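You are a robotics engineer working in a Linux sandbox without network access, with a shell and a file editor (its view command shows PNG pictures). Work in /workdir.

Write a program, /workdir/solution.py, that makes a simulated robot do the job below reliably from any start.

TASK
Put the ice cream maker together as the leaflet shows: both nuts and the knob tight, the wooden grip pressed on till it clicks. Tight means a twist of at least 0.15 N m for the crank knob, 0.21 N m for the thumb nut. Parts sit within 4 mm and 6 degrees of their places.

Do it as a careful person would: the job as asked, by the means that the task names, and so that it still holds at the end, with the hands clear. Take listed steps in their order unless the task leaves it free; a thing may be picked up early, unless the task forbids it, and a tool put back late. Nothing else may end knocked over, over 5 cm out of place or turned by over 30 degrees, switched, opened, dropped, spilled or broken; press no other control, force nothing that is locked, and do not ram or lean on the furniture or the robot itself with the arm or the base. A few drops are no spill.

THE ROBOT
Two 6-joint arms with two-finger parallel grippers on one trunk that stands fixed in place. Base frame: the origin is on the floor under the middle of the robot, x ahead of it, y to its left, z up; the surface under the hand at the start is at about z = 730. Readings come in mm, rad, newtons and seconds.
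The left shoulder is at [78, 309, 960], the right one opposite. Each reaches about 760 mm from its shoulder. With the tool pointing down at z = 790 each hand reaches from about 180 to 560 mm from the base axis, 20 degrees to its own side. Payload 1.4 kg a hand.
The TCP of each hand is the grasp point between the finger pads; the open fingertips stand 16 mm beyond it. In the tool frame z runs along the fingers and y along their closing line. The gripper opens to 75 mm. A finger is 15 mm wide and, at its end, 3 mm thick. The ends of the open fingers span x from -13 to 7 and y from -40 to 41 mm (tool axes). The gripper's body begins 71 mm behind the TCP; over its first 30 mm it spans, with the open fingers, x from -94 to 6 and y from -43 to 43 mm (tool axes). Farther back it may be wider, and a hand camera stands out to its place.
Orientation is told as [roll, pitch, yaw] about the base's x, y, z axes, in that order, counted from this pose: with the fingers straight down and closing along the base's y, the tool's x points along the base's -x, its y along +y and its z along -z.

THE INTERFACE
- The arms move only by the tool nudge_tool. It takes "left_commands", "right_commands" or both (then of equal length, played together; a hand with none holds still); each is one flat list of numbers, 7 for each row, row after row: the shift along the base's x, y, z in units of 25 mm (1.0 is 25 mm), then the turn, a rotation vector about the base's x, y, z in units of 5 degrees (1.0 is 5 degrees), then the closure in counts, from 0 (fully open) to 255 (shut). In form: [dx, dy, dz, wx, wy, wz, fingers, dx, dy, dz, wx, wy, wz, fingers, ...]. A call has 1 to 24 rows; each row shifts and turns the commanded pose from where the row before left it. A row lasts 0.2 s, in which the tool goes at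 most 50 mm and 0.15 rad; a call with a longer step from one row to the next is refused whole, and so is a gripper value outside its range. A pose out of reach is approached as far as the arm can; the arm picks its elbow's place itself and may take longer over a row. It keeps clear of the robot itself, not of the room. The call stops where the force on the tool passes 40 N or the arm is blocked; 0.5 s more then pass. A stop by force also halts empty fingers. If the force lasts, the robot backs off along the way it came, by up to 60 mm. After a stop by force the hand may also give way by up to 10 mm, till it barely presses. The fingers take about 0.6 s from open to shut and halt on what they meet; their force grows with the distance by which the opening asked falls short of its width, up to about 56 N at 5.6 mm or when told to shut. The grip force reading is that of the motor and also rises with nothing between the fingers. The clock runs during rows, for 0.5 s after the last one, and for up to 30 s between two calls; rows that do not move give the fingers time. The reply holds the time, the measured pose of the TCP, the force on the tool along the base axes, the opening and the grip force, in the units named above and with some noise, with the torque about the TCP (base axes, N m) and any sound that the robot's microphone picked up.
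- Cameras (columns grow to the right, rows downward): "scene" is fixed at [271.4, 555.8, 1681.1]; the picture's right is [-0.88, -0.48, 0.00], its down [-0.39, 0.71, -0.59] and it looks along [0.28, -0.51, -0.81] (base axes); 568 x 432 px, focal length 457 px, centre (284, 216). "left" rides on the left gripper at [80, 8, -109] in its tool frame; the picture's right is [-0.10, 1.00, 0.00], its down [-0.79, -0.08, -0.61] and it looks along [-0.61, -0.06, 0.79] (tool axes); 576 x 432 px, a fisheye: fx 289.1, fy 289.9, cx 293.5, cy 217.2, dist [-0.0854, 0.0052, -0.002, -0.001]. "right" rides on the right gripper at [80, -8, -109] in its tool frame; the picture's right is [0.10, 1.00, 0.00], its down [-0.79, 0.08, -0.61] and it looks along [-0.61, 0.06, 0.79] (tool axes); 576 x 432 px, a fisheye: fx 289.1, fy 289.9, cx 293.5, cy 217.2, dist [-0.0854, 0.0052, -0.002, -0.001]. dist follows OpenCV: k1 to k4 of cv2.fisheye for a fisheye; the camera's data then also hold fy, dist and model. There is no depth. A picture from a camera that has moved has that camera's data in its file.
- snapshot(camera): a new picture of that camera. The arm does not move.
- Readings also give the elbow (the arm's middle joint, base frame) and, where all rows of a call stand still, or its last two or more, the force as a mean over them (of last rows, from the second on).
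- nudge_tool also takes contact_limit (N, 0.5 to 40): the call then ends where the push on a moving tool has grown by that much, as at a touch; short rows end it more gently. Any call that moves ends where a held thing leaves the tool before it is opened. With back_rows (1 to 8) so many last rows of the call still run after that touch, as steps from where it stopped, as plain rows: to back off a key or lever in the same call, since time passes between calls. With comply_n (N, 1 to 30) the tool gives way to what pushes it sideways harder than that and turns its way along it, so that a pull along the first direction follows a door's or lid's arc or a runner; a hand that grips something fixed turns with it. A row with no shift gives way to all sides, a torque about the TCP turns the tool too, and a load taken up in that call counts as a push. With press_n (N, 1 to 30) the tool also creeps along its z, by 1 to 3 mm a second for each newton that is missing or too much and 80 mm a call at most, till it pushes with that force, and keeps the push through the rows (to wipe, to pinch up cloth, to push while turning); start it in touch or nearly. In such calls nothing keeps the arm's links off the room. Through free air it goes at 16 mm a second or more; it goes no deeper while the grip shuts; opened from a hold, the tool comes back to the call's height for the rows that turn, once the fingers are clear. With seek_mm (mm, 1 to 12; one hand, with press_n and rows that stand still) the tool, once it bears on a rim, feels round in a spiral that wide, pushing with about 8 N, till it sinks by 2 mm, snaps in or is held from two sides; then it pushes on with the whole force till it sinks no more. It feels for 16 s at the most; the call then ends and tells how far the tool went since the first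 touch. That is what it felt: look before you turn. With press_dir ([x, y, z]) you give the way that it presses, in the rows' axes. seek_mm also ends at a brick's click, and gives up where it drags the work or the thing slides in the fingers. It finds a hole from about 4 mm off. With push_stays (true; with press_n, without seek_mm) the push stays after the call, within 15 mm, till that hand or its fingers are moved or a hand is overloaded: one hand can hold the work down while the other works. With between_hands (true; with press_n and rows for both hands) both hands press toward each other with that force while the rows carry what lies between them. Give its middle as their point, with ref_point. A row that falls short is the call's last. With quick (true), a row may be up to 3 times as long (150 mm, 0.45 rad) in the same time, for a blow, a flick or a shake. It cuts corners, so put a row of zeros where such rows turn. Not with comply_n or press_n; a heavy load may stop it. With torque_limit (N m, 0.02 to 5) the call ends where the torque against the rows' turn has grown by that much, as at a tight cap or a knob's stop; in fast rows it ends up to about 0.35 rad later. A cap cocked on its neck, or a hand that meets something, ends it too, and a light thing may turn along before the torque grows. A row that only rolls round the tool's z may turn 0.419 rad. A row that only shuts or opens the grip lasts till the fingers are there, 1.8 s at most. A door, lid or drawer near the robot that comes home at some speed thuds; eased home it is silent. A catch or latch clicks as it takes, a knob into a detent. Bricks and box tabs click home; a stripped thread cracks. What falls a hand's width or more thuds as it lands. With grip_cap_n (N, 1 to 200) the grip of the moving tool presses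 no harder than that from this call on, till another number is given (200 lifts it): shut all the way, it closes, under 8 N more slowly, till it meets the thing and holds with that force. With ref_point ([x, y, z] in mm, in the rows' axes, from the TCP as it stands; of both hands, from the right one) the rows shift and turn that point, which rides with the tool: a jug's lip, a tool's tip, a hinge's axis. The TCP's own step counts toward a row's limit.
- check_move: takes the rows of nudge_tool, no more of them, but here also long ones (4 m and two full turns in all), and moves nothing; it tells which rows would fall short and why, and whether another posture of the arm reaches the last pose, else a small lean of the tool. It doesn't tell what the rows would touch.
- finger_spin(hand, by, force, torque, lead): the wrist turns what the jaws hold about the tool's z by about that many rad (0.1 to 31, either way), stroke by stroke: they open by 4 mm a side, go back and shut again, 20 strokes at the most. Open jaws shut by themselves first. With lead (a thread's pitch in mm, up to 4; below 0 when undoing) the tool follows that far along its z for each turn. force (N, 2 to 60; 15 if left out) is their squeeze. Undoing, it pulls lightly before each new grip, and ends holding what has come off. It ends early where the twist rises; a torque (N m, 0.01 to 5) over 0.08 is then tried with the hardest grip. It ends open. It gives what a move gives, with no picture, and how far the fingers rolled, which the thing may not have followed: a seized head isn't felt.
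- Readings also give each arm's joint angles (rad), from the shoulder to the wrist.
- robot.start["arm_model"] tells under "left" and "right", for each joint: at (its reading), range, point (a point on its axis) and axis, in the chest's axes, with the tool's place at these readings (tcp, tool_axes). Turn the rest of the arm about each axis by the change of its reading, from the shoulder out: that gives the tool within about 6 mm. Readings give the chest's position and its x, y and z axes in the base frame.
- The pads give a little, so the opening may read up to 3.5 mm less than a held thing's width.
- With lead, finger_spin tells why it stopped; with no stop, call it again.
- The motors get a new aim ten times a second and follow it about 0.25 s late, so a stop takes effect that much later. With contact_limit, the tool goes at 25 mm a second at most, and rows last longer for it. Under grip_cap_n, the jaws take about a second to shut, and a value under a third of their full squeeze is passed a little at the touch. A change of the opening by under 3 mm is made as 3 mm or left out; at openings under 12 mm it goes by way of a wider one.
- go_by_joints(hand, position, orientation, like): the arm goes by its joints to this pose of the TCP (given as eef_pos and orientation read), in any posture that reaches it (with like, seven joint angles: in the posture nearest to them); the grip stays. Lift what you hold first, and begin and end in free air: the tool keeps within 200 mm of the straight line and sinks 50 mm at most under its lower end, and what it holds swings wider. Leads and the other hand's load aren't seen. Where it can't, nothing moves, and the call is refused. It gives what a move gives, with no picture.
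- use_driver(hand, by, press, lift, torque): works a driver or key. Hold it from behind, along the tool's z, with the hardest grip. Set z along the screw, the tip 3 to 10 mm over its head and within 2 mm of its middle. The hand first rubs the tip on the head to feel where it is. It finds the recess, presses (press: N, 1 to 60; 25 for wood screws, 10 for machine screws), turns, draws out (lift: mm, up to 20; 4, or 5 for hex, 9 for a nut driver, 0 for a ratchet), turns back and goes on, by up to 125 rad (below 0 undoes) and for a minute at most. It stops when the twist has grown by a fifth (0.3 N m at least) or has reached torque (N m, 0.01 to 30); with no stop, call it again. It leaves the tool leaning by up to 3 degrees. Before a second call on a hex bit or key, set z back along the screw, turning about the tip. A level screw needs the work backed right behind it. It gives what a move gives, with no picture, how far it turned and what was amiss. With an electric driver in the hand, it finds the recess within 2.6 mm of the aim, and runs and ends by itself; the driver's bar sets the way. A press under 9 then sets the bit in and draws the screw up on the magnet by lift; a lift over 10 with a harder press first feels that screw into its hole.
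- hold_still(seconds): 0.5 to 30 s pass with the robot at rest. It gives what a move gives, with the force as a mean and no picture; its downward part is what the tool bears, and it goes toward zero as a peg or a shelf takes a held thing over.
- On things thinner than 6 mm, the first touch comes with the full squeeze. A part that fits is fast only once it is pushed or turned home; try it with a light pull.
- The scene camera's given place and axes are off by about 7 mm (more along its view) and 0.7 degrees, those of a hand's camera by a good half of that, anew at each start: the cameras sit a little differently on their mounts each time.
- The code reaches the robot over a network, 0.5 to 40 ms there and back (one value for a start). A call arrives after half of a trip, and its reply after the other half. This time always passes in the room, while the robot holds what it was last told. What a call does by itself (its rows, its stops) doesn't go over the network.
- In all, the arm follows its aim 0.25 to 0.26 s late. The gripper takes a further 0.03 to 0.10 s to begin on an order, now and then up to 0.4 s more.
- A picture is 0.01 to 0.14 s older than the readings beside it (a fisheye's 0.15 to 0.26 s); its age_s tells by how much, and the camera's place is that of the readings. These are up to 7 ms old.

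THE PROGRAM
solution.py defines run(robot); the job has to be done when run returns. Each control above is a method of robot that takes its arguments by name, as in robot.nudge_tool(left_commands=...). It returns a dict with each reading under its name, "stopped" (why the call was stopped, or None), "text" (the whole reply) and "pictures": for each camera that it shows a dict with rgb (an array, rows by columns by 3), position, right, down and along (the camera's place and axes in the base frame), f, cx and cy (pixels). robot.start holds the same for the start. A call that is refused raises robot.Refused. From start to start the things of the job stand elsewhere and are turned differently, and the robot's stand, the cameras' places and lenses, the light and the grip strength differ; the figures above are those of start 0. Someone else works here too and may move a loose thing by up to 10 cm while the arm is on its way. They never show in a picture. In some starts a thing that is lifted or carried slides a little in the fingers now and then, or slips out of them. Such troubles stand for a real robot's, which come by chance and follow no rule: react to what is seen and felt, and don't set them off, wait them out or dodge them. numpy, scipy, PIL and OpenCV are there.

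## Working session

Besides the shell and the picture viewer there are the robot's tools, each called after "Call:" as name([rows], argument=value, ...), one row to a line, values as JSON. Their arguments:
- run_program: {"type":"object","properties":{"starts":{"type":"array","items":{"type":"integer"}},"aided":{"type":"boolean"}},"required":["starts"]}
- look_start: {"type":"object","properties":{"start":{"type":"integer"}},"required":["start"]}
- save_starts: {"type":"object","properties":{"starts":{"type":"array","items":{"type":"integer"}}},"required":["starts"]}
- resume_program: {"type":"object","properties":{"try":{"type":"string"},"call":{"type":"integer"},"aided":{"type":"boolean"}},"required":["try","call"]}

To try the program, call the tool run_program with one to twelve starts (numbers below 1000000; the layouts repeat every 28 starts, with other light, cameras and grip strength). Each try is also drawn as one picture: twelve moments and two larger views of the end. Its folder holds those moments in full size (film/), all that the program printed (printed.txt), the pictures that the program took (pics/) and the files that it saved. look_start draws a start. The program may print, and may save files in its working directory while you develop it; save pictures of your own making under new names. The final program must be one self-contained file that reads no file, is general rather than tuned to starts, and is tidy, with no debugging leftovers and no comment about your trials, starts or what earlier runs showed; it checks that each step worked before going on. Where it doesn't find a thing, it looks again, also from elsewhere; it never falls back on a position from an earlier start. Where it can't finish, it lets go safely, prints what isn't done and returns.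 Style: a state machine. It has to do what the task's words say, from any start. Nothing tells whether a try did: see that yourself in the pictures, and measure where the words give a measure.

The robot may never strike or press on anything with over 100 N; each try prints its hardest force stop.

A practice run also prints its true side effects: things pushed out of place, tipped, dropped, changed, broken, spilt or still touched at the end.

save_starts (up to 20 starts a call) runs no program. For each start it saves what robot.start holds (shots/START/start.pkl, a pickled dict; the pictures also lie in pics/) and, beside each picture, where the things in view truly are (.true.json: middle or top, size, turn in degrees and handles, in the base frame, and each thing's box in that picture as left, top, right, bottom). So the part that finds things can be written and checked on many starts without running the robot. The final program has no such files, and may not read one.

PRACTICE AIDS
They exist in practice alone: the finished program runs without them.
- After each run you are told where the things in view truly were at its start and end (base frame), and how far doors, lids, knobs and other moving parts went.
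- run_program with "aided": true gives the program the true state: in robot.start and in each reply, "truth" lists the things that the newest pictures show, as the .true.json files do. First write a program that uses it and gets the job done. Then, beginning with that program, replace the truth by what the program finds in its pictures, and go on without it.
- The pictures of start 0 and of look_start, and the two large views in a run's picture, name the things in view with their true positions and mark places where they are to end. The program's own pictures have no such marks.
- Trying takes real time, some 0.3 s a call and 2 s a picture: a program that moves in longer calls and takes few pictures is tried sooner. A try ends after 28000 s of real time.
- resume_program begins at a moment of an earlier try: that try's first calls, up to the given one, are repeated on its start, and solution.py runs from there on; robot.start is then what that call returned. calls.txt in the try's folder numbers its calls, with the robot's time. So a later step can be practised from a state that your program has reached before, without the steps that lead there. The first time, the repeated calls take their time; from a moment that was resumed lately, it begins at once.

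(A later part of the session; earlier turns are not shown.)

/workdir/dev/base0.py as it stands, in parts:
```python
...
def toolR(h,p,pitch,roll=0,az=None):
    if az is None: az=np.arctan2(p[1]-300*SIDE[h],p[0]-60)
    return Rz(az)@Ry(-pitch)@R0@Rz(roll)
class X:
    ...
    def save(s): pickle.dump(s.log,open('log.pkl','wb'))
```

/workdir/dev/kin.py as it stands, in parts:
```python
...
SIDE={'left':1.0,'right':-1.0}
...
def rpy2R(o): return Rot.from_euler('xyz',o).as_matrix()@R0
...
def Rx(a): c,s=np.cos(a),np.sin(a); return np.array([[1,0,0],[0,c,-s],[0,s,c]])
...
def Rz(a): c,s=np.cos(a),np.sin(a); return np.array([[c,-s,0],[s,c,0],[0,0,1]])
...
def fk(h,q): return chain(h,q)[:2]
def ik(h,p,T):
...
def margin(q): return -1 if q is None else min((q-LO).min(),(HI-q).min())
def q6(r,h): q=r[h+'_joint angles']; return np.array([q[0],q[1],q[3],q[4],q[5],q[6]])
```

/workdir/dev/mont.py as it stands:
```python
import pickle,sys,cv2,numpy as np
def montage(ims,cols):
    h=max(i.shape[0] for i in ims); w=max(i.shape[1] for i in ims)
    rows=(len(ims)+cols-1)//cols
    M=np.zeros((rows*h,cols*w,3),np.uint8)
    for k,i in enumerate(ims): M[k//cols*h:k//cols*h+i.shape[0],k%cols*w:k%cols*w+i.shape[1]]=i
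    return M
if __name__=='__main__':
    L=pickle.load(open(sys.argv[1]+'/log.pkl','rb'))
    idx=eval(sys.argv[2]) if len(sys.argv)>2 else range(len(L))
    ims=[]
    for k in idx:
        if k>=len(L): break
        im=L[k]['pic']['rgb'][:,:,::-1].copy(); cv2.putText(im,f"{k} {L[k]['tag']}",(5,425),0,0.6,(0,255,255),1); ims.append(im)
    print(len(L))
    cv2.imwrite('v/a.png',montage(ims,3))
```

View /workdir/runs/005_start4/film.png

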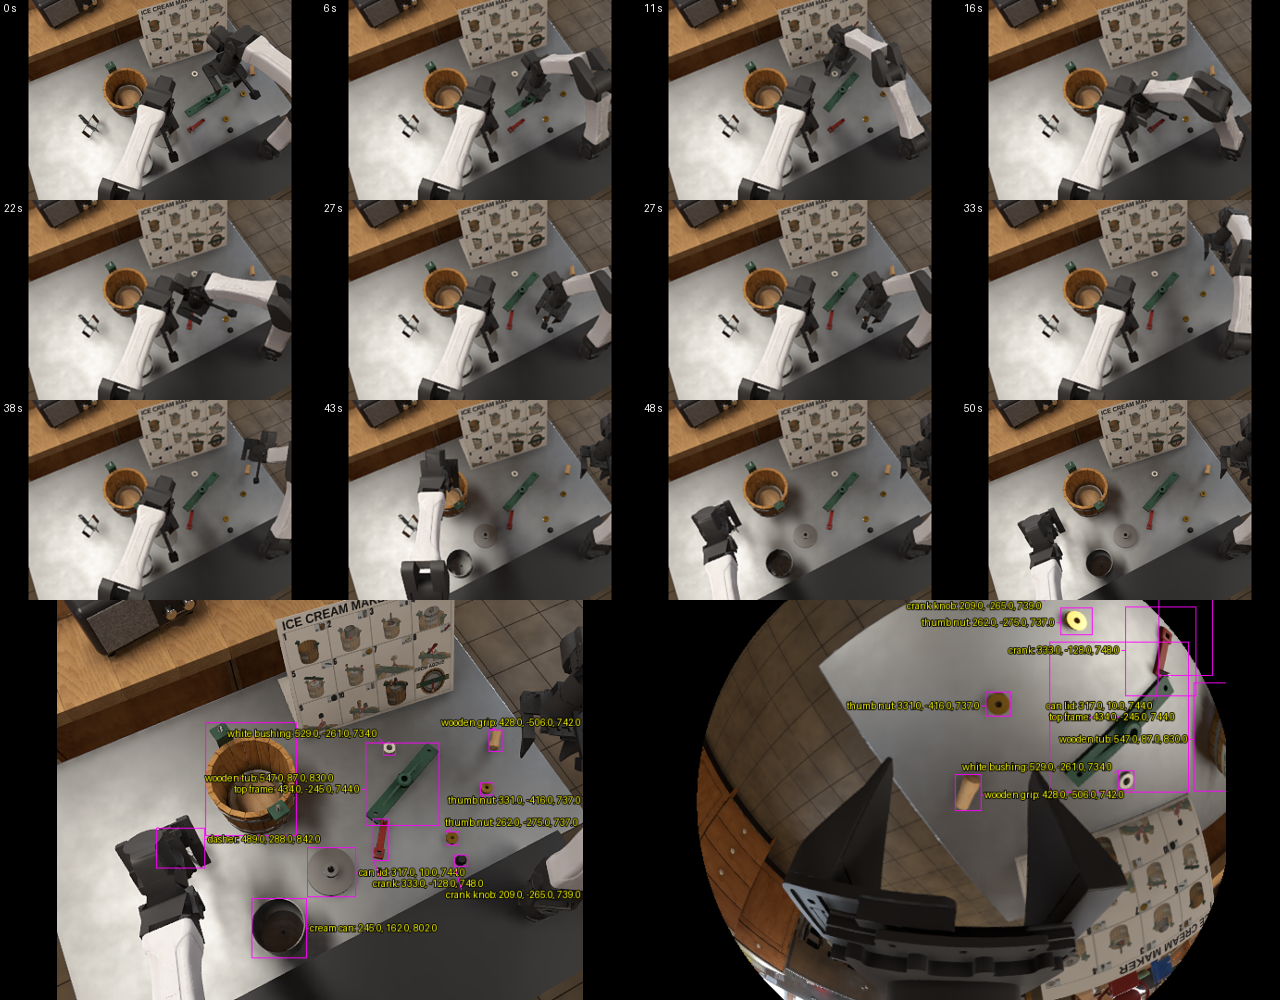

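View /workdir/v/a.png

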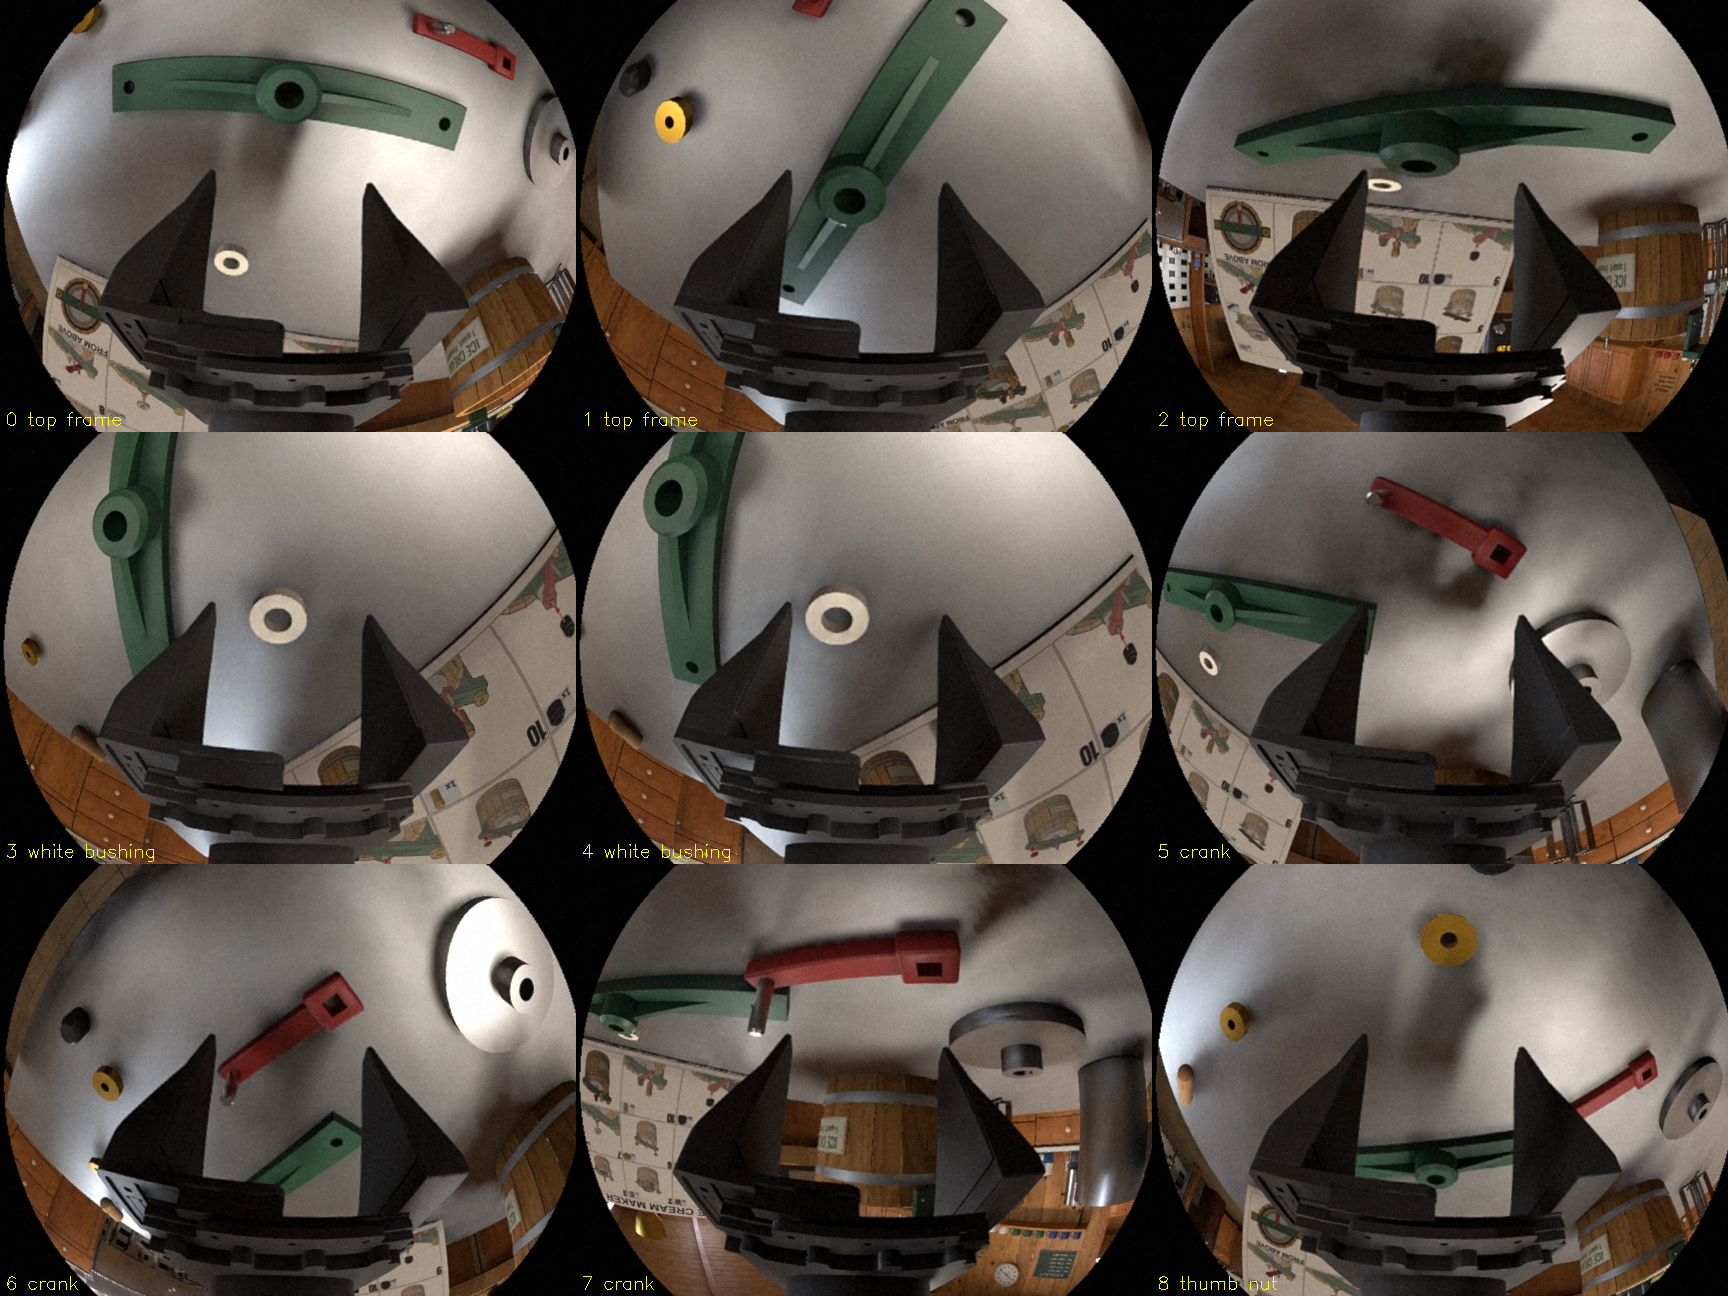

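```bash
cd /workdir; python3 dev/mont.py runs/005_start4 'range(9,18)'
```

```text
18
```

View /workdir/v/a.png

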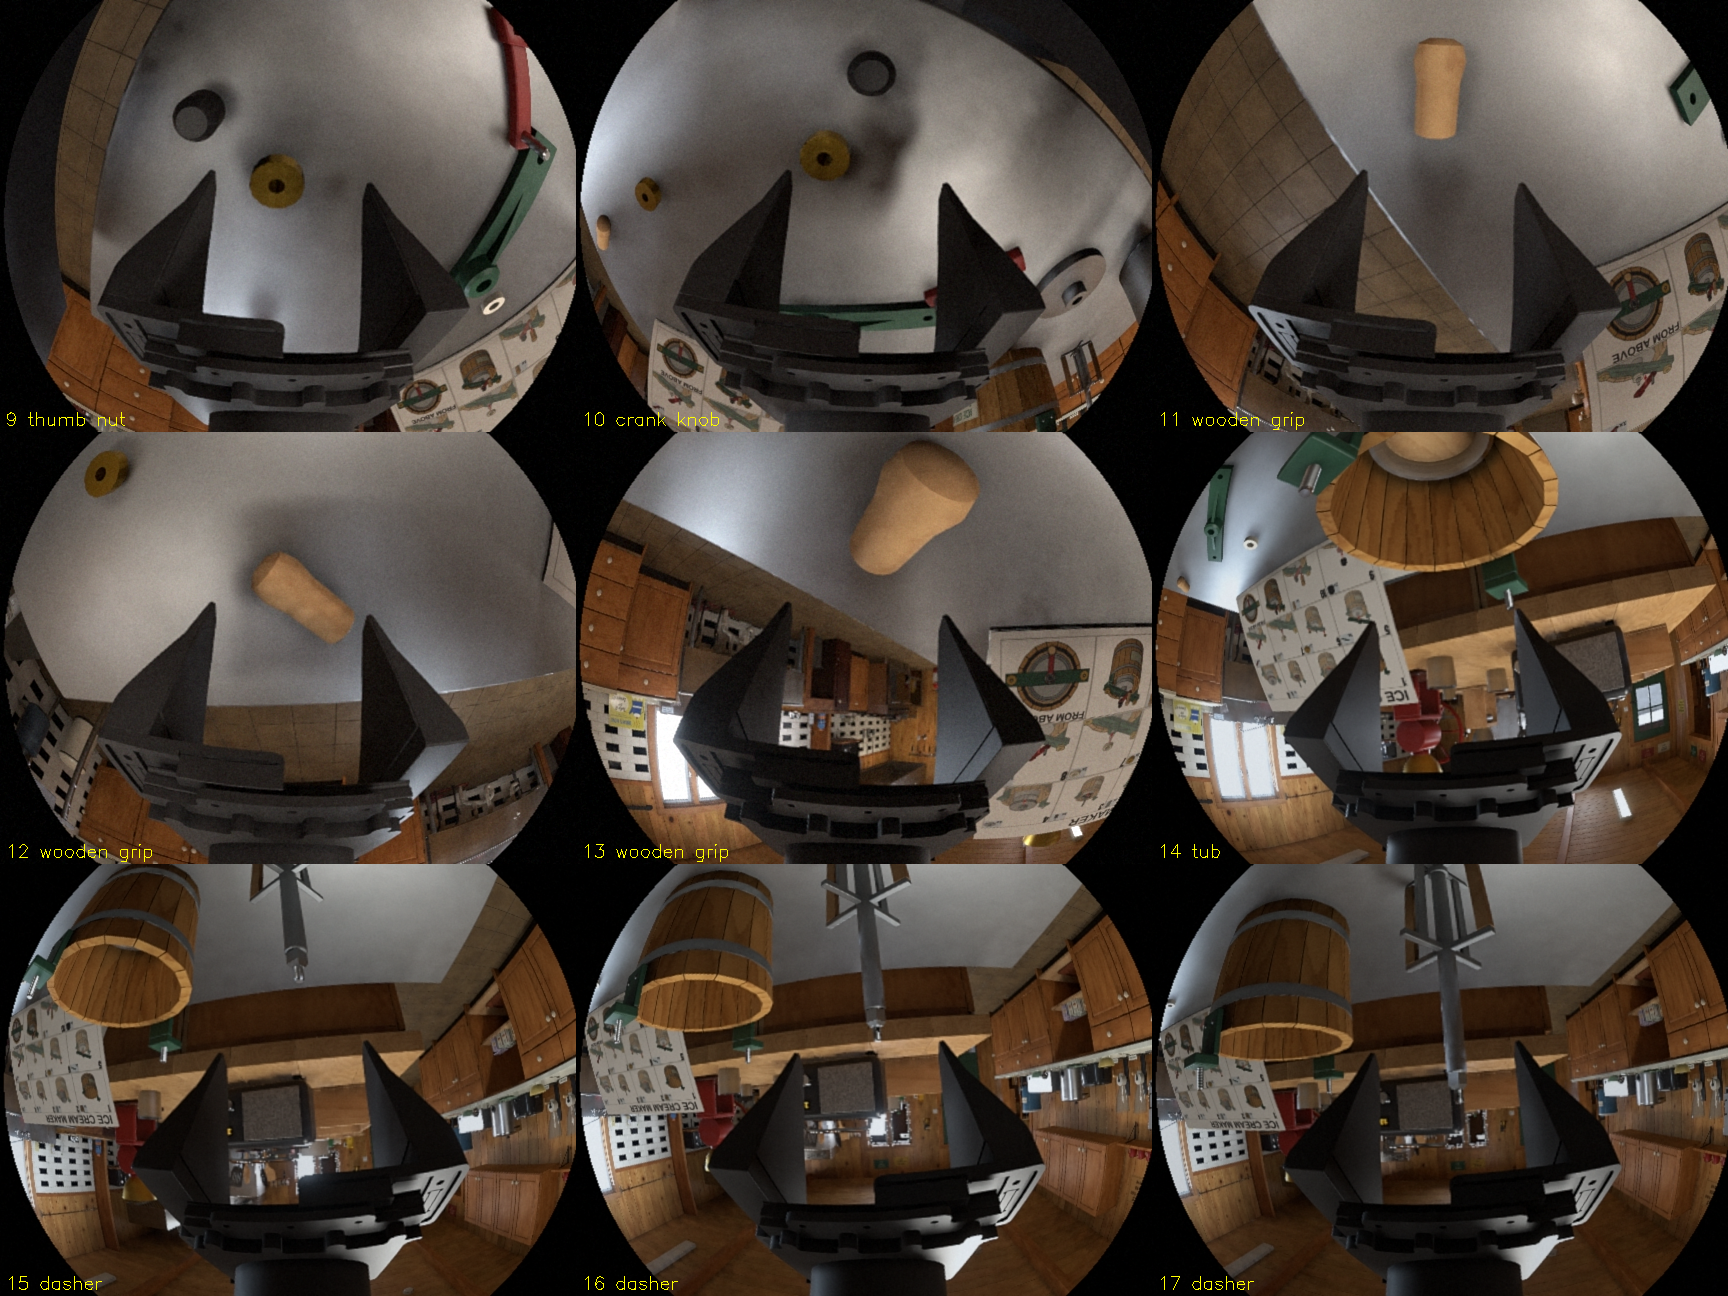

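```bash
cd /workdir; cat >> dev/base0.py <<'EOF'
def handpts(p,T):
    P=np.array([[0,40,16],[0,-40,16],[-94,45,-71],[-94,-45,-71],[6,45,-71],[6,-45,-71],[100,0,-95],[100,0,-125],[65,0,-90],[-44,0,-166],[0,0,0]])
    return p+P@T.T
def clear(p,T,things,m=25):
    P=handpts(p,T)
    if P[:,2].min()<730+m: return False
    for t in things:
        c=np.array(t['centre']); top=t['foot_top_z'][1]
        a=np.radians(t['yaw']); d=(P-c)@Rz(a); s=np.array(t['size'])/2
        if t['name']=='wooden grip': s=np.array([30,30,15])
        if ((abs(d[:,0])<s[0]+m+15)&(abs(d[:,1])<s[1]+m+15)&(P[:,2]<top+m)).any(): return False
    return True
class Y(X):
    def __init__(s,robot):
        X.__init__(s,robot); s.cmd={h:s.pose(h) for h in SIDE}; s.g={h:0 for h in SIDE}
    def pose(s,h): return np.array(s.last[h+'_eef_pos']),rpy2R(s.last[h+'_orientation'])
    def path(s,h,poses,**kw):
        rows=[]; p0,T0=s.cmd[h]
        for p,T in poses:
            rows.append(list((p-p0)/25)+list(Rot.from_matrix(T@T0.T).as_rotvec(degrees=True)/5)+[s.g[h]]); p0,T0=p,T
        for k in range(0,len(rows),24):
            s.last=s.r.nudge_tool(**{h+'_commands':[float(v) for r in rows[k:k+24] for v in r]},**kw)
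            if s.last['stopped']:
                print('STOP',s.last['stopped']); s.cmd[h]=s.pose(h); return False
        s.cmd[h]=(p0,T0); return True
    def jposes(s,h,q0,q1):
        n=1
        while True:
            ps=[fk(h,q0+(q1-q0)*k/n) for k in range(n+1)]
            if all(np.linalg.norm(a[0]-b[0])<40 and Rot.from_matrix(a[1]@b[1].T).magnitude()<0.13 for a,b in zip(ps,ps[1:])): return ps[1:]
            n+=1
    def jgo(s,h,q1): return s.path(h,s.jposes(h,ik(h,*s.cmd[h]),q1))
    def line(s,h,p,T=None,step=30,**kw):
        p0,T0=s.cmd[h]; p=np.array(p,float); T=T0 if T is None else T
        w=Rot.from_matrix(T@T0.T).as_rotvec(); n=int(max(np.linalg.norm(p-p0)/step,np.linalg.norm(w)/0.12))+1
        return s.path(h,[(p0+(p-p0)*k/n,Rot.from_rotvec(w*k/n).as_matrix()@T0) for k in range(1,n+1)],**kw)
    def snap(s,h,tag='',cam=None):
        cam=cam or h
        s.last=s.r.hold_still(seconds=0.5)
        r=s.r.snapshot(camera=cam)
        s.log.append(dict(tag=tag,hand=cam,cmd=dict(s.cmd),read={k:v for k,v in s.last.items() if k not in('pictures','text')},pic=dict(r['pictures'][cam]),truth=r.get('truth')))
    def err(s,h):
        p,T=s.pose(h); return np.round(p-s.cmd[h][0],1), np.round(Rot.from_matrix(T@s.cmd[h][1].T).as_rotvec(degrees=True),1), np.round(np.degrees(q6(s.last,h)-ik(h,*s.cmd[h])),2), s.last[h+'_ft_force']
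EOF
cat > dev/e2.py <<'EOF'
def run(robot):
    np.set_printoptions(precision=2,suppress=True,linewidth=200)
    x=Y(robot); things=robot.start['truth']+[dict(name='leaflet',centre=[720,-297,863],size=[420,193,265],yaw=-96,foot_top_z=[730,995])]
    rng=np.random.default_rng(1)
    t0=time.time()
    x.jgo('left',ik('left',np.array([250,500,1000.]),toolR('left',[250,500],0)))
    for h in ['right','left']:
        n=0
        while n<36:
            s=SIDE[h]
            p=np.array([rng.uniform(250,600),s*rng.uniform(-30,480),rng.uniform(770,1100)])
            T=toolR(h,p,rng.choice([0,rng.uniform(0,0.6),rng.uniform(0,1.4)]),rng.uniform(-1.6,1.6))@Rx(rng.uniform(-.2,.2))
            q=ik(h,p,T)
            if margin(q)<0.08: continue
            ps=x.jposes(h,ik(h,*x.cmd[h]),q)
            if len(ps)>20 or not all(clear(a,b,things) and handpts(a,b)[:,0].min()>170 for a,b in ps[1:]): continue
            x.path(h,ps); x.snap(h,'cal'); print(h,p,*x.err(h)); n+=1
        p=np.array([250,500*s,1000.])
        x.line(h,x.cmd[h][0]*[1,1,0]+[0,0,1000],toolR(h,p,0.7))
        x.jgo(h,ik(h,p,toolR(h,p,0)))
        print('t',time.time()-t0)
        if h=='right':
            p=np.array([400,-250,850.]); x.jgo(h,ik(h,p,toolR(h,p,0)))
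            for ax in range(3):
                for d in [1]*6+[-1]*10+[1]*4:
                    x.line(h,x.cmd[h][0]+np.eye(3)[ax]*d); print(ax,x.cmd[h][0],x.pose(h)[0],x.last[h+'_ft_force'])
            p=np.array([250,500*s,1000.]);x.jgo(h,ik(h,p,toolR(h,p,0)))
            print('t',time.time()-t0)
    x.save()
EOF
cat dev/kin.py dev/base0.py dev/e2.py > solution.py
```

```text
(no output)
```

Call:
run_program(starts=[4], aided=true)

```text
start 4: the program ran to its end; ended at 324 s after 283 calls; force stops 0; side effects: none; picture: runs/006_start4/film.png
truly, at the start (base frame, mm): wooden tub middle [547.0, 87.0, 830.0], turned 9.0 degrees; cream can middle [245.0, 162.0, 802.0], turned -22.0 degrees; dasher middle [489.0, 288.0, 842.0], turned 128.0 degrees; can lid middle [317.0, 10.0, 744.0], turned 112.0 degrees; top frame middle [378.0, -248.0, 744.0], turned -83.0 degrees; white bushing middle [529.0, -261.0, 734.0], turned -84.0 degrees; crank middle [297.0, -139.0, 748.0], turned -80.0 degrees; thumb nut middle [262.0, -275.0, 737.0], turned 138.0 degrees; thumb nut middle [331.0, -416.0, 737.0], turned 91.0 degrees; crank knob middle [209.0, -265.0, 739.0], turned -35.0 degrees; wooden grip middle [413.0, -524.0, 742.0], turned -32.0 degrees; leaflet middle [720.0, -297.0, 863.0], turned -96.0 degrees
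truly, at the end (base frame, mm): wooden tub middle [547.0, 87.0, 830.0], turned 9.0 degrees; cream can middle [245.0, 162.0, 802.0], turned -22.0 degrees; dasher middle [489.0, 288.0, 842.0], turned 128.0 degrees; can lid middle [317.0, 10.0, 744.0], turned 112.0 degrees; top frame middle [378.0, -248.0, 744.0], turned -83.0 degrees; white bushing middle [529.0, -261.0, 734.0], turned -84.0 degrees; crank middle [297.0, -139.0, 748.0], turned -80.0 degrees; thumb nut middle [262.0, -275.0, 737.0], turned 138.0 degrees; thumb nut middle [331.0, -416.0, 737.0], turned 91.0 degrees; crank knob middle [209.0, -265.0, 739.0], turned -35.0 degrees; wooden grip middle [413.0, -524.0, 742.0], turned -32.0 degrees
eft [420.04 459.93 817.51] [1.4 1.6 1.8] [ 0.9  0.  -0.2] [ 0.1  -0.37 -0.28  0.3   0.38 -0.64] [0.6, 0.0, 1.2]
left [301.45 379.08 842.93] [-2.5 -2.3 -3.6] [-0.8  0.3  0.4] [-0.13  0.28  0.59 -0.4  -0.59  0.44] [0.0, 0.3, -1.5]
left [377.6  418.78 822.46] [0.  3.  0.1] [ 0.8 -0.5  0.8] [-0.37 -0.56  0.67 -0.99  0.48  0.5 ] [-2.3, 0.0, -0.8]
left [462.54 418.46 940.36] [ 1.2 -1.7 -9.2] [-0.7  0.6 -0.8] [ 0.11  1.15  0.31 -0.72 -0.58 -0.58] [0.6, 0.1, -1.1]
left [383.73 389.48 994.79] [-0.2 -0.3 -2.7] [-0.2  1.   0.4] [ 0.21  0.72 -0.28  0.52  0.49  0.47] [2.4, -0.2, 1.2]
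left [438.81 400.   943.38] [0.2 0.6 1.4] [-0.4 -0.9  0.5] [-0.38 -0.75  0.6  -0.67 -0.52  0.18] [-1.8, 0.0, -0.9]
left [324.16 382.97 915.64] [-0.5  1.3 -2.3] [ 0.1  1.  -0.2] [-0.01  0.96 -0.64  0.68  0.37 -0.6 ] [1.8, 0.1, 0.2]
left [354.13 390.82 961.38] [-5.7 -0.7 -9. ] [-1.1  1.4  0.4] [-0.47  0.3   0.88  0.45 -0.64  0.46] [0.6, 0.9, -1.2]
left [288.16 223.73 944.39] [ 0.4  5.2 -2.1] [ 0.2 -0.7 -0.1] [-0.74 -0.66  1.14 -1.02  0.4  -0.81] [-1.8, 0.8, -0.1]
left [405.51 457.29 979.44] [-2.5 -1.2 -4.1] [-1.   0.7 -0.1] [-0.29  0.14  0.24  0.47 -0.96  0.  ] [-1.2, -0.6, 0.5]
left [ 323.51  402.22 1018.49] [-0.   6.  -1.7] [ 0.7 -0.4  0.2] [-0.76 -0.14  0.68 -1.01  0.6  -0.65] [-0.6, -0.2, -0.4]
left [334.43 325.12 968.91] [-0.  -0.1 -1. ] [ 0.3  0.8 -0.1] [ 0.3   0.68 -0.53  0.58  0.5  -0.16] [1.1, 0.4, 0.6]
left [ 327.46  209.76 1078.5 ] [ 0.7  1.8 -4.6] [-0.4 -0.3 -0.2] [-0.69 -0.67  1.86 -1.63 -0.66 -0.69] [-0.9, 0.5, -1.5]
left [ 295.94  190.42 1026.03] [3.2 2.3 2.4] [ 0.1 -1.6  0.8] [-0.41 -0.92  0.26 -0.88  0.48  0.4 ] [-0.6, 0.4, -1.1]
left [ 467.06  121.2  1048.67] [-7.8  1.5  0.4] [-0.2  1.   0.2] [ 0.05 -1.01  0.66  1.25 -0.21  0.6 ] [-1.6, 1.6, -1.7]
left [ 434.38   98.42 1010.78] [-0.7  0.5  1.6] [-1.2 -0.3  0.8] [-0.3  -0.99  1.12 -1.01 -0.73  0.7 ] [-2.9, 1.5, -1.3]
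left [ 577.94  389.1  1017.95] [-5.4  1.3  6. ] [ 0.8  0.3 -0.3] [-0.05 -0.78 -0.15  1.23  0.66 -0.61] [-2.9, -0.7, -1.7]
left [ 282.56  260.26 1026.77] [ 4.  -0.7  1.3] [-0.9  0.   0.4] [-0.86  0.74 -0.81 -0.17 -1.05 -0.26] [1.3, -0.1, 0.5]
left [ 578.09  246.13 1097.44] [-6.9 -2.4 -3.7] [-0.3  1.   0.2] [ 0.44 -0.92  1.27  0.52  0.21  0.71] [-2.7, 0.0, -1.2]
left [ 444.72   53.07 1013.51] [-0.4  0.5 -4.5] [ 0.6  0.9 -0.3] [-0.12  0.68 -0.4   0.84 -0.25 -0.35] [0.7, 0.2, 0.6]
left [264.09 191.84 985.73] [ 3.9 -0.2 -0.2] [-0.1 -0.4  1. ] [-0.46  0.54 -0.39 -0.53  0.29  0.51] [0.7, -0.9, 0.2]
t 253.9798424243927
```

```bash
cd /workdir; cat runs/006_start4/printed.txt | cut -c1-150 | head -105
```

```text
right [ 429.14 -454.74  817.57] [ 5.6 -2.3  5.4] [-1.  -0.4  0.7] [ 0.32 -0.07 -1.24  0.55  0.38 -0.62] [0.3, 0.4, 0.7]
right [ 383.15 -339.9   985.78] [-0.1  0.2 -9.7] [ 0.6  0.5 -0.6] [-0.19  0.53  1.5  -1.36 -0.42  0.41] [-0.6, -0.9, -1.0]
right [ 369.63 -247.27  834.78] [ 2.9 -2.8  3.5] [-0.4 -0.6 -0.4] [-0.38 -0.33 -0.36  0.2   0.56  0.13] [-0.1, -0.6, 1.0]
right [ 349.33 -130.21  873.31] [-1.8 -0.9 -2. ] [0.1 0.8 0.4] [-0.25  0.49 -0.12  0.36 -0.56 -0.52] [1.7, 0.7, -0.1]
right [ 331.16 -399.03  898.72] [-1.   0.1 -2.7] [ 0.1  0.7 -0.4] [0.32 0.45 0.08 0.11 0.55 0.19] [1.7, 0.2, -0.2]
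right [ 358.14 -171.73 1080.51] [-1.8 -2.4 -7.4] [0.1 1.1 0.2] [-0.79 -0.5   0.82  0.66 -1.1   0.49] [-0.4, -0.5, -1.3]
right [ 383.34 -164.56  936.25] [-0.6 -0.7 -1.7] [-0.9 -0.4  0.3] [ 0.11 -0.14  0.44 -0.5   0.6  -0.79] [-1.0, -0.1, -0.5]
right [ 511.88 -195.82  839.06] [-1.2  3.1  2.3] [ 0.8 -0.6  0.8] [ 0.14 -0.79  0.86 -0.83 -0.78 -0.6 ] [-2.9, -0.2, -0.6]
right [ 406.38 -159.65  927.43] [-1.   0.3 -7.6] [ 0.2  1.1 -0.4] [-0.23  0.99  0.22 -0.26 -0.74  0.28] [1.2, 1.0, -0.8]
right [ 461.8  -409.25 1011.68] [-0.2  1.1 -4.5] [-0.2  1.2  0.6] [ 0.38  0.84 -0.47  0.68  0.64 -0.34] [1.4, -1.0, 0.8]
right [ 486.14 -260.99  822.32] [ 2.4 -1.   5.6] [-0.  -0.5 -0.6] [-0.1  -0.61 -0.31  0.37  0.32  0.43] [0.5, -0.1, 1.2]
right [ 501.08 -110.92  814.26] [-0.1  2.5  2. ] [ 0.7 -0.6  0.4] [ 0.09 -0.8   1.12 -1.18 -0.63 -0.19] [-2.4, -1.2, 0.2]
right [ 257.51 -391.37  790.41] [-0.  -2.9 -1.6] [-0.3  1.   0.8] [ 0.12  1.14 -1.    0.51  0.72 -0.78] [1.1, -0.4, -0.3]
right [ 296.26 -167.23  881.93] [ 1.5 -2.1  1.1] [-0.6 -0.2  0.1] [-0.3   0.   -0.42  0.34  0.43 -0.65] [0.7, -0.8, 1.1]
right [290.85 -27.72 923.76] [ 1.8 -0.3  0.3] [ 0.2 -0.7 -0.7] [-0.12 -0.59  0.62 -0.75  0.35  0.55] [-2.0, -1.2, -0.7]
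right [ 532.6  -371.27 1072.05] [ 1.   4.4 -6.6] [0.9 1.  0.4] [ 0.34  0.7  -0.33  0.72 -0.73  0.62] [1.4, -0.2, 1.3]
right [ 345.12 -263.94 1035.8 ] [ 4.4 -0.1 -1.8] [-0.7 -0.1  0.4] [ 0.43  0.89 -0.53 -0.41  0.68 -0.09] [0.9, 0.0, 0.5]
right [ 432.78 -214.31  948.58] [ 2.1 -2.7 -3.4] [-0.7  0.5 -0.2] [-0.26  0.84 -0.61  0.36  0.21 -0.65] [1.4, -0.7, 0.4]
right [ 403.8  -292.49  895.78] [-0.5 -0.   0.2] [ 0.8 -0.3 -0.2] [-0.37 -0.32  0.31 -0.3  -0.74  0.15] [-1.3, -0.2, 0.3]
right [ 399.68  -32.49 1088.72] [ 0.7 -2.7 -8.8] [-1.3  1.  -0.4] [-0.11  0.54  0.11  0.91  0.47 -0.52] [-0.5, 0.3, 1.0]
right [ 416.82 -296.13  896.73] [2.6 3.5 5.2] [ 0.3 -0.9  0.2] [ 0.53 -0.57 -0.18 -0.16 -0.18  0.51] [1.1, 0.1, 1.1]
right [ 488.5  -194.37  907.42] [-0.4  1.2  2.4] [ 0.8 -0.2 -0.3] [-0.11 -0.46  0.18 -0.09 -0.6   0.39] [-2.4, -1.2, -0.7]
right [ 446.87 -413.63  835.13] [2.1 0.8 3.4] [ 0.3 -0.8  0.8] [ 0.09 -0.56  0.1  -0.24 -0.54 -0.76] [-1.4, 0.7, -0.1]
right [ 296.06 -335.19  953.66] [ 1.4 -1.8  0.9] [-0.6 -0.1  0.5] [ 0.12  0.2  -0.59  0.04  0.44 -0.51] [1.6, -0.8, 0.4]
right [ 308.3  -436.92  821.89] [4.5 3.  4.6] [ 0.5 -0.7  0.3] [ 0.55 -0.6  -0.61  0.8  -0.56  0.51] [0.8, 0.2, 1.9]
right [ 499.96 -461.76 1021.71] [-4.9 -0.2 -7.4] [ 0.4  1.2 -0.9] [ 0.03 -0.    0.73  0.56  0.79  0.6 ] [-0.3, 0.1, -1.0]
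right [ 358.84 -241.33  889.8 ] [ 7.1 -3.5  4.5] [-0.2 -1.6  0.3] [-0.58 -0.37 -0.4  -0.81  0.29 -0.91] [-0.5, -1.0, 0.7]
right [ 392.77 -217.3   925.56] [ 1.8 -2.9 -0.4] [-0.4  0.9 -0.9] [-0.45  1.06 -1.36  1.21  0.4   0.35] [1.5, 0.2, 0.9]
right [ 402.68 -274.99  934.62] [-0.7  4.8  2.3] [ 0.7 -0.5  0.6] [ 0.48 -0.69  0.34 -0.23 -0.74 -0.19] [-2.8, -0.6, -0.7]
right [ 329.08  -18.12 1069.72] [ 3.6 -2.1 -7.8] [-1.5  0.9 -0.1] [-0.3   1.45 -0.57  0.78  0.47 -0.53] [2.3, 0.7, 0.5]
right [ 402.04 -414.14  896.63] [2.9 4.1 6.2] [ 0.3 -0.7 -0. ] [ 0.53 -0.6  -0.48  0.6  -0.44  0.6 ] [-1.0, 0.3, 0.9]
right [ 313.11 -388.95  881.18] [0.1 0.6 0.6] [ 0.9  0.5 -0.7] [-0.25  0.66 -0.81  0.99 -0.58  0.56] [1.2, -0.6, 1.1]
right [ 456.44 -226.17  782.41] [-1.1  0.4  4.2] [-0.5 -1.   0.2] [ 0.28 -1.52  1.56 -0.97  0.56  0.04] [-3.1, -0.6, 0.6]
right [ 324.31 -357.58  822.28] [1.4 2.6 0.8] [0.7 0.8 1.2] [ 0.18  0.71 -1.15  1.24 -0.93 -0.85] [1.7, -0.2, 0.0]
right [ 326.61 -275.73  944.88] [1.8 1.2 2.3] [ 0.4 -0.4 -0.3] [ 0.24  0.14 -0.34 -0.28  0.27  0.57] [1.9, -1.2, -0.4]
right [ 471.11 -388.04 1077.85] [-4.7  3.1 -1.6] [-0.   0.7 -0.3] [ 0.69 -0.65  0.41  0.92  0.93  0.39] [-1.7, 1.1, -1.3]
t 117.04220080375671
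0 [ 401. -250.  850.] [ 403.1 -249.9  853.3] [-0.2, -0.6, 1.1]
0 [ 402. -250.  850.] [ 403.  -250.3  853.1] [0.6, 0.3, 0.4]
0 [ 403. -250.  850.] [ 402.7 -249.9  853.2] [-1.2, -0.7, 0.4]
0 [ 404. -250.  850.] [ 402.8 -249.9  853.1] [-1.0, -0.1, -0.5]
0 [ 405. -250.  850.] [ 403.3 -249.9  851. ] [-2.4, 0.2, -0.2]
0 [ 406. -250.  850.] [ 405.7 -249.1  851.3] [-1.6, 0.1, 0.9]
0 [ 405. -250.  850.] [ 405.9 -249.   851.2] [0.8, -0.1, 0.9]
0 [ 404. -250.  850.] [ 405.8 -249.4  851.3] [0.2, 0.2, 0.1]
0 [ 403. -250.  850.] [ 405.8 -249.4  851.3] [0.5, -0.2, -0.5]
0 [ 402. -250.  850.] [ 405.7 -249.5  851.4] [-0.1, 1.3, 0.2]
0 [ 401. -250.  850.] [ 404.2 -249.3  850.9] [0.2, 0.4, -0.4]
0 [ 400. -250.  850.] [ 402.3 -249.1  849.3] [1.9, 0.1, -0.4]
0 [ 399. -250.  850.] [ 399.8 -249.8  848.2] [2.9, 0.2, 0.2]
0 [ 398. -250.  850.] [ 398.2 -249.7  847.6] [2.9, -0.4, 0.1]
0 [ 397. -250.  850.] [ 397.3 -250.1  846.9] [2.6, -0.3, -0.5]
0 [ 396. -250.  850.] [ 394.7 -250.4  846.4] [1.4, 0.6, -0.5]
0 [ 397. -250.  850.] [ 394.6 -250.7  846.5] [1.3, 0.0, -0.8]
0 [ 398. -250.  850.] [ 394.9 -250.5  846.3] [1.8, 0.3, -0.2]
0 [ 399. -250.  850.] [ 394.7 -250.5  846.3] [0.0, -0.1, 0.5]
0 [ 400. -250.  850.] [ 396.1 -250.8  847. ] [-0.6, 0.2, -0.2]
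1 [ 400. -249.  850.] [ 396.  -250.4  847.1] [-0.5, 0.6, -1.2]
1 [ 400. -248.  850.] [ 395.9 -249.7  847. ] [-0.7, -0.5, -1.6]
1 [ 400. -247.  850.] [ 396.  -249.5  847.1] [-0.6, -1.4, -1.2]
1 [ 400. -246.  850.] [ 395.9 -248.   847.1] [-0.8, -0.2, -1.2]
1 [ 400. -245.  850.] [ 396.1 -247.9  847.2] [-1.3, 0.0, -0.8]
1 [ 400. -244.  850.] [ 396.4 -246.3  847.6] [-2.3, -0.5, -1.1]
1 [ 400. -245.  850.] [ 396.9 -246.4  847.6] [-1.7, -0.4, -0.2]
1 [ 400. -246.  850.] [ 397.1 -246.7  848. ] [-0.9, -0.1, -0.3]
1 [ 400. -247.  850.] [ 396.9 -247.5  848.1] [-1.7, -0.6, -1.0]
1 [ 400. -248.  850.] [ 398.  -247.5  848.2] [-1.2, -0.2, -1.8]
1 [ 400. -249.  850.] [ 398.3 -248.   848.2] [-1.0, -1.0, -0.9]
1 [ 400. -250.  850.] [ 398.4 -248.4  848.5] [-1.8, -0.8, -1.2]
1 [ 400. -251.  850.] [ 398.6 -248.5  848.6] [-0.2, 0.4, 0.1]
1 [ 400. -252.  850.] [ 398.6 -249.7  848.5] [0.4, 0.2, -1.3]
1 [ 400. -253.  850.] [ 398.6 -249.7  848.5] [-0.1, 0.3, 0.1]
1 [ 400. -254.  850.] [ 398.9 -250.8  848.3] [0.5, 0.1, 0.3]
1 [ 400. -253.  850.] [ 398.9 -250.9  848.4] [-0.5, 0.0, 0.1]
1 [ 400. -252.  850.] [ 399.  -250.5  848.4] [-1.9, 0.0, 0.6]
1 [ 400. -251.  850.] [ 399.  -250.1  848.5] [-0.4, 0.3, 0.6]
1 [ 400. -250.  850.] [ 398.8 -249.1  848.4] [1.1, -0.4, 0.2]
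2 [ 400. -250.  851.] [ 398.5 -249.6  848.6] [-0.6, 0.2, 0.0]
2 [ 400. -250.  852.] [ 398.8 -249.5  848.8] [1.7, -0.4, -0.6]
2 [ 400. -250.  853.] [ 398.4 -249.4  848.8] [-1.3, -0.3, -0.6]
2 [ 400. -250.  854.] [ 397.4 -249.7  849.4] [-1.3, 0.1, -0.9]
2 [ 400. -250.  855.] [ 397.3 -250.6  849.6] [-0.7, 0.8, -1.1]
2 [ 400. -250.  856.] [ 397.  -250.1  849.5] [-0.5, 0.4, -0.1]
2 [ 400. -250.  855.] [ 397.6 -250.3  849.7] [0.2, 0.9, -0.1]
2 [ 400. -250.  854.] [ 397.7 -250.5  849.6] [-0.4, -0.3, -0.3]
2 [ 400. -250.  853.] [ 398.  -249.7  849.9] [-0.6, -0.5, 0.1]
2 [ 400. -250.  852.] [ 398.2 -249.8  849.9] [-0.2, -0.7, -0.9]
2 [ 400. -250.  851.] [ 398.3 -249.8  849.8] [0.2, 0.7, -0.7]
2 [ 400. -250.  850.] [ 398.3 -249.5  849.6] [-0.7, -0.6, -0.2]
2 [ 400. -250.  849.] [ 398.5 -250.   849.6] [-0.4, -0.5, 0.0]
2 [ 400. -250.  848.] [ 398.7 -250.4  849.1] [-0.8, -0.5, 0.5]
2 [ 400. -250.  847.] [ 399.4 -250.3  849.2] [1.6, 0.8, 0.2]
2 [ 400. -250.  846.] [ 399.7 -249.8  849. ] [-0.3, 0.4, 0.0]
2 [ 400. -250.  847.] [ 399.6 -250.1  849.3] [-1.0, 0.6, -0.2]
2 [ 400. -250.  848.] [ 399.7 -250.   849.1] [0.8, -0.2, -0.6]
2 [ 400. -250.  849.] [ 399.5 -249.8  849.2] [-0.2, 0.2, -0.4]
2 [ 400. -250.  850.] [ 399.3 -249.3  849.5] [0.7, 1.4, 0.6]
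t 144.36727738380432
left [ 329.84  363.54 1002.69] [-0.  -1.  -1.6] [-0.7  0.7 -0.2] [-0.12  0.72 -0.35  0.56 -0.67 -0.32] [0.9, 1.0, 0.6]
left [ 370.14  476.69 1085.49] [-2.2 -2.5 -4.4] [-0.9  0.9 -0.2] [-0.04  0.15  0.32  0.68 -0.57  0.19] [-1.1, 0.0, 0.1]
left [ 486.1     1.87 1046.35] [1.2 1.3 1.3] [ 0.1 -1.  -0. ] [ 0.02 -1.57  2.74 -1.98  0.47 -0.33] [-3.4, 0.8, -2.1]
left [264.63  25.16 941.2 ] [ 1.3 -0.2 -2.7] [0.6 1.1 0.7] [-0.39  1.28 -1.06  0.81 -0.57  0.36] [1.9, -1.9, -0.4]
left [ 379.72  331.91 1051.26] [ 3.5 -4.6 -7.8] [-0.3  0.5 -0.7] [ 0.7   0.72  0.95 -1.12 -0.27  0.11] [0.3, 0.0, 0.2]
left [293.89 210.31 996.99] [ 7.   0.8 -0.6] [ 0.2 -0.6  0.9] [-0.6   0.96 -0.67 -0.71  0.5   0.31] [1.2, -0.1, 0.5]
left [253.84 295.99 846.44] [-1.2  1.5  0.9] [1.  0.2 0.5] [ 0.39  0.2  -0.24  0.48  0.92  0.85] [1.7, -1.1, 0.4]
```

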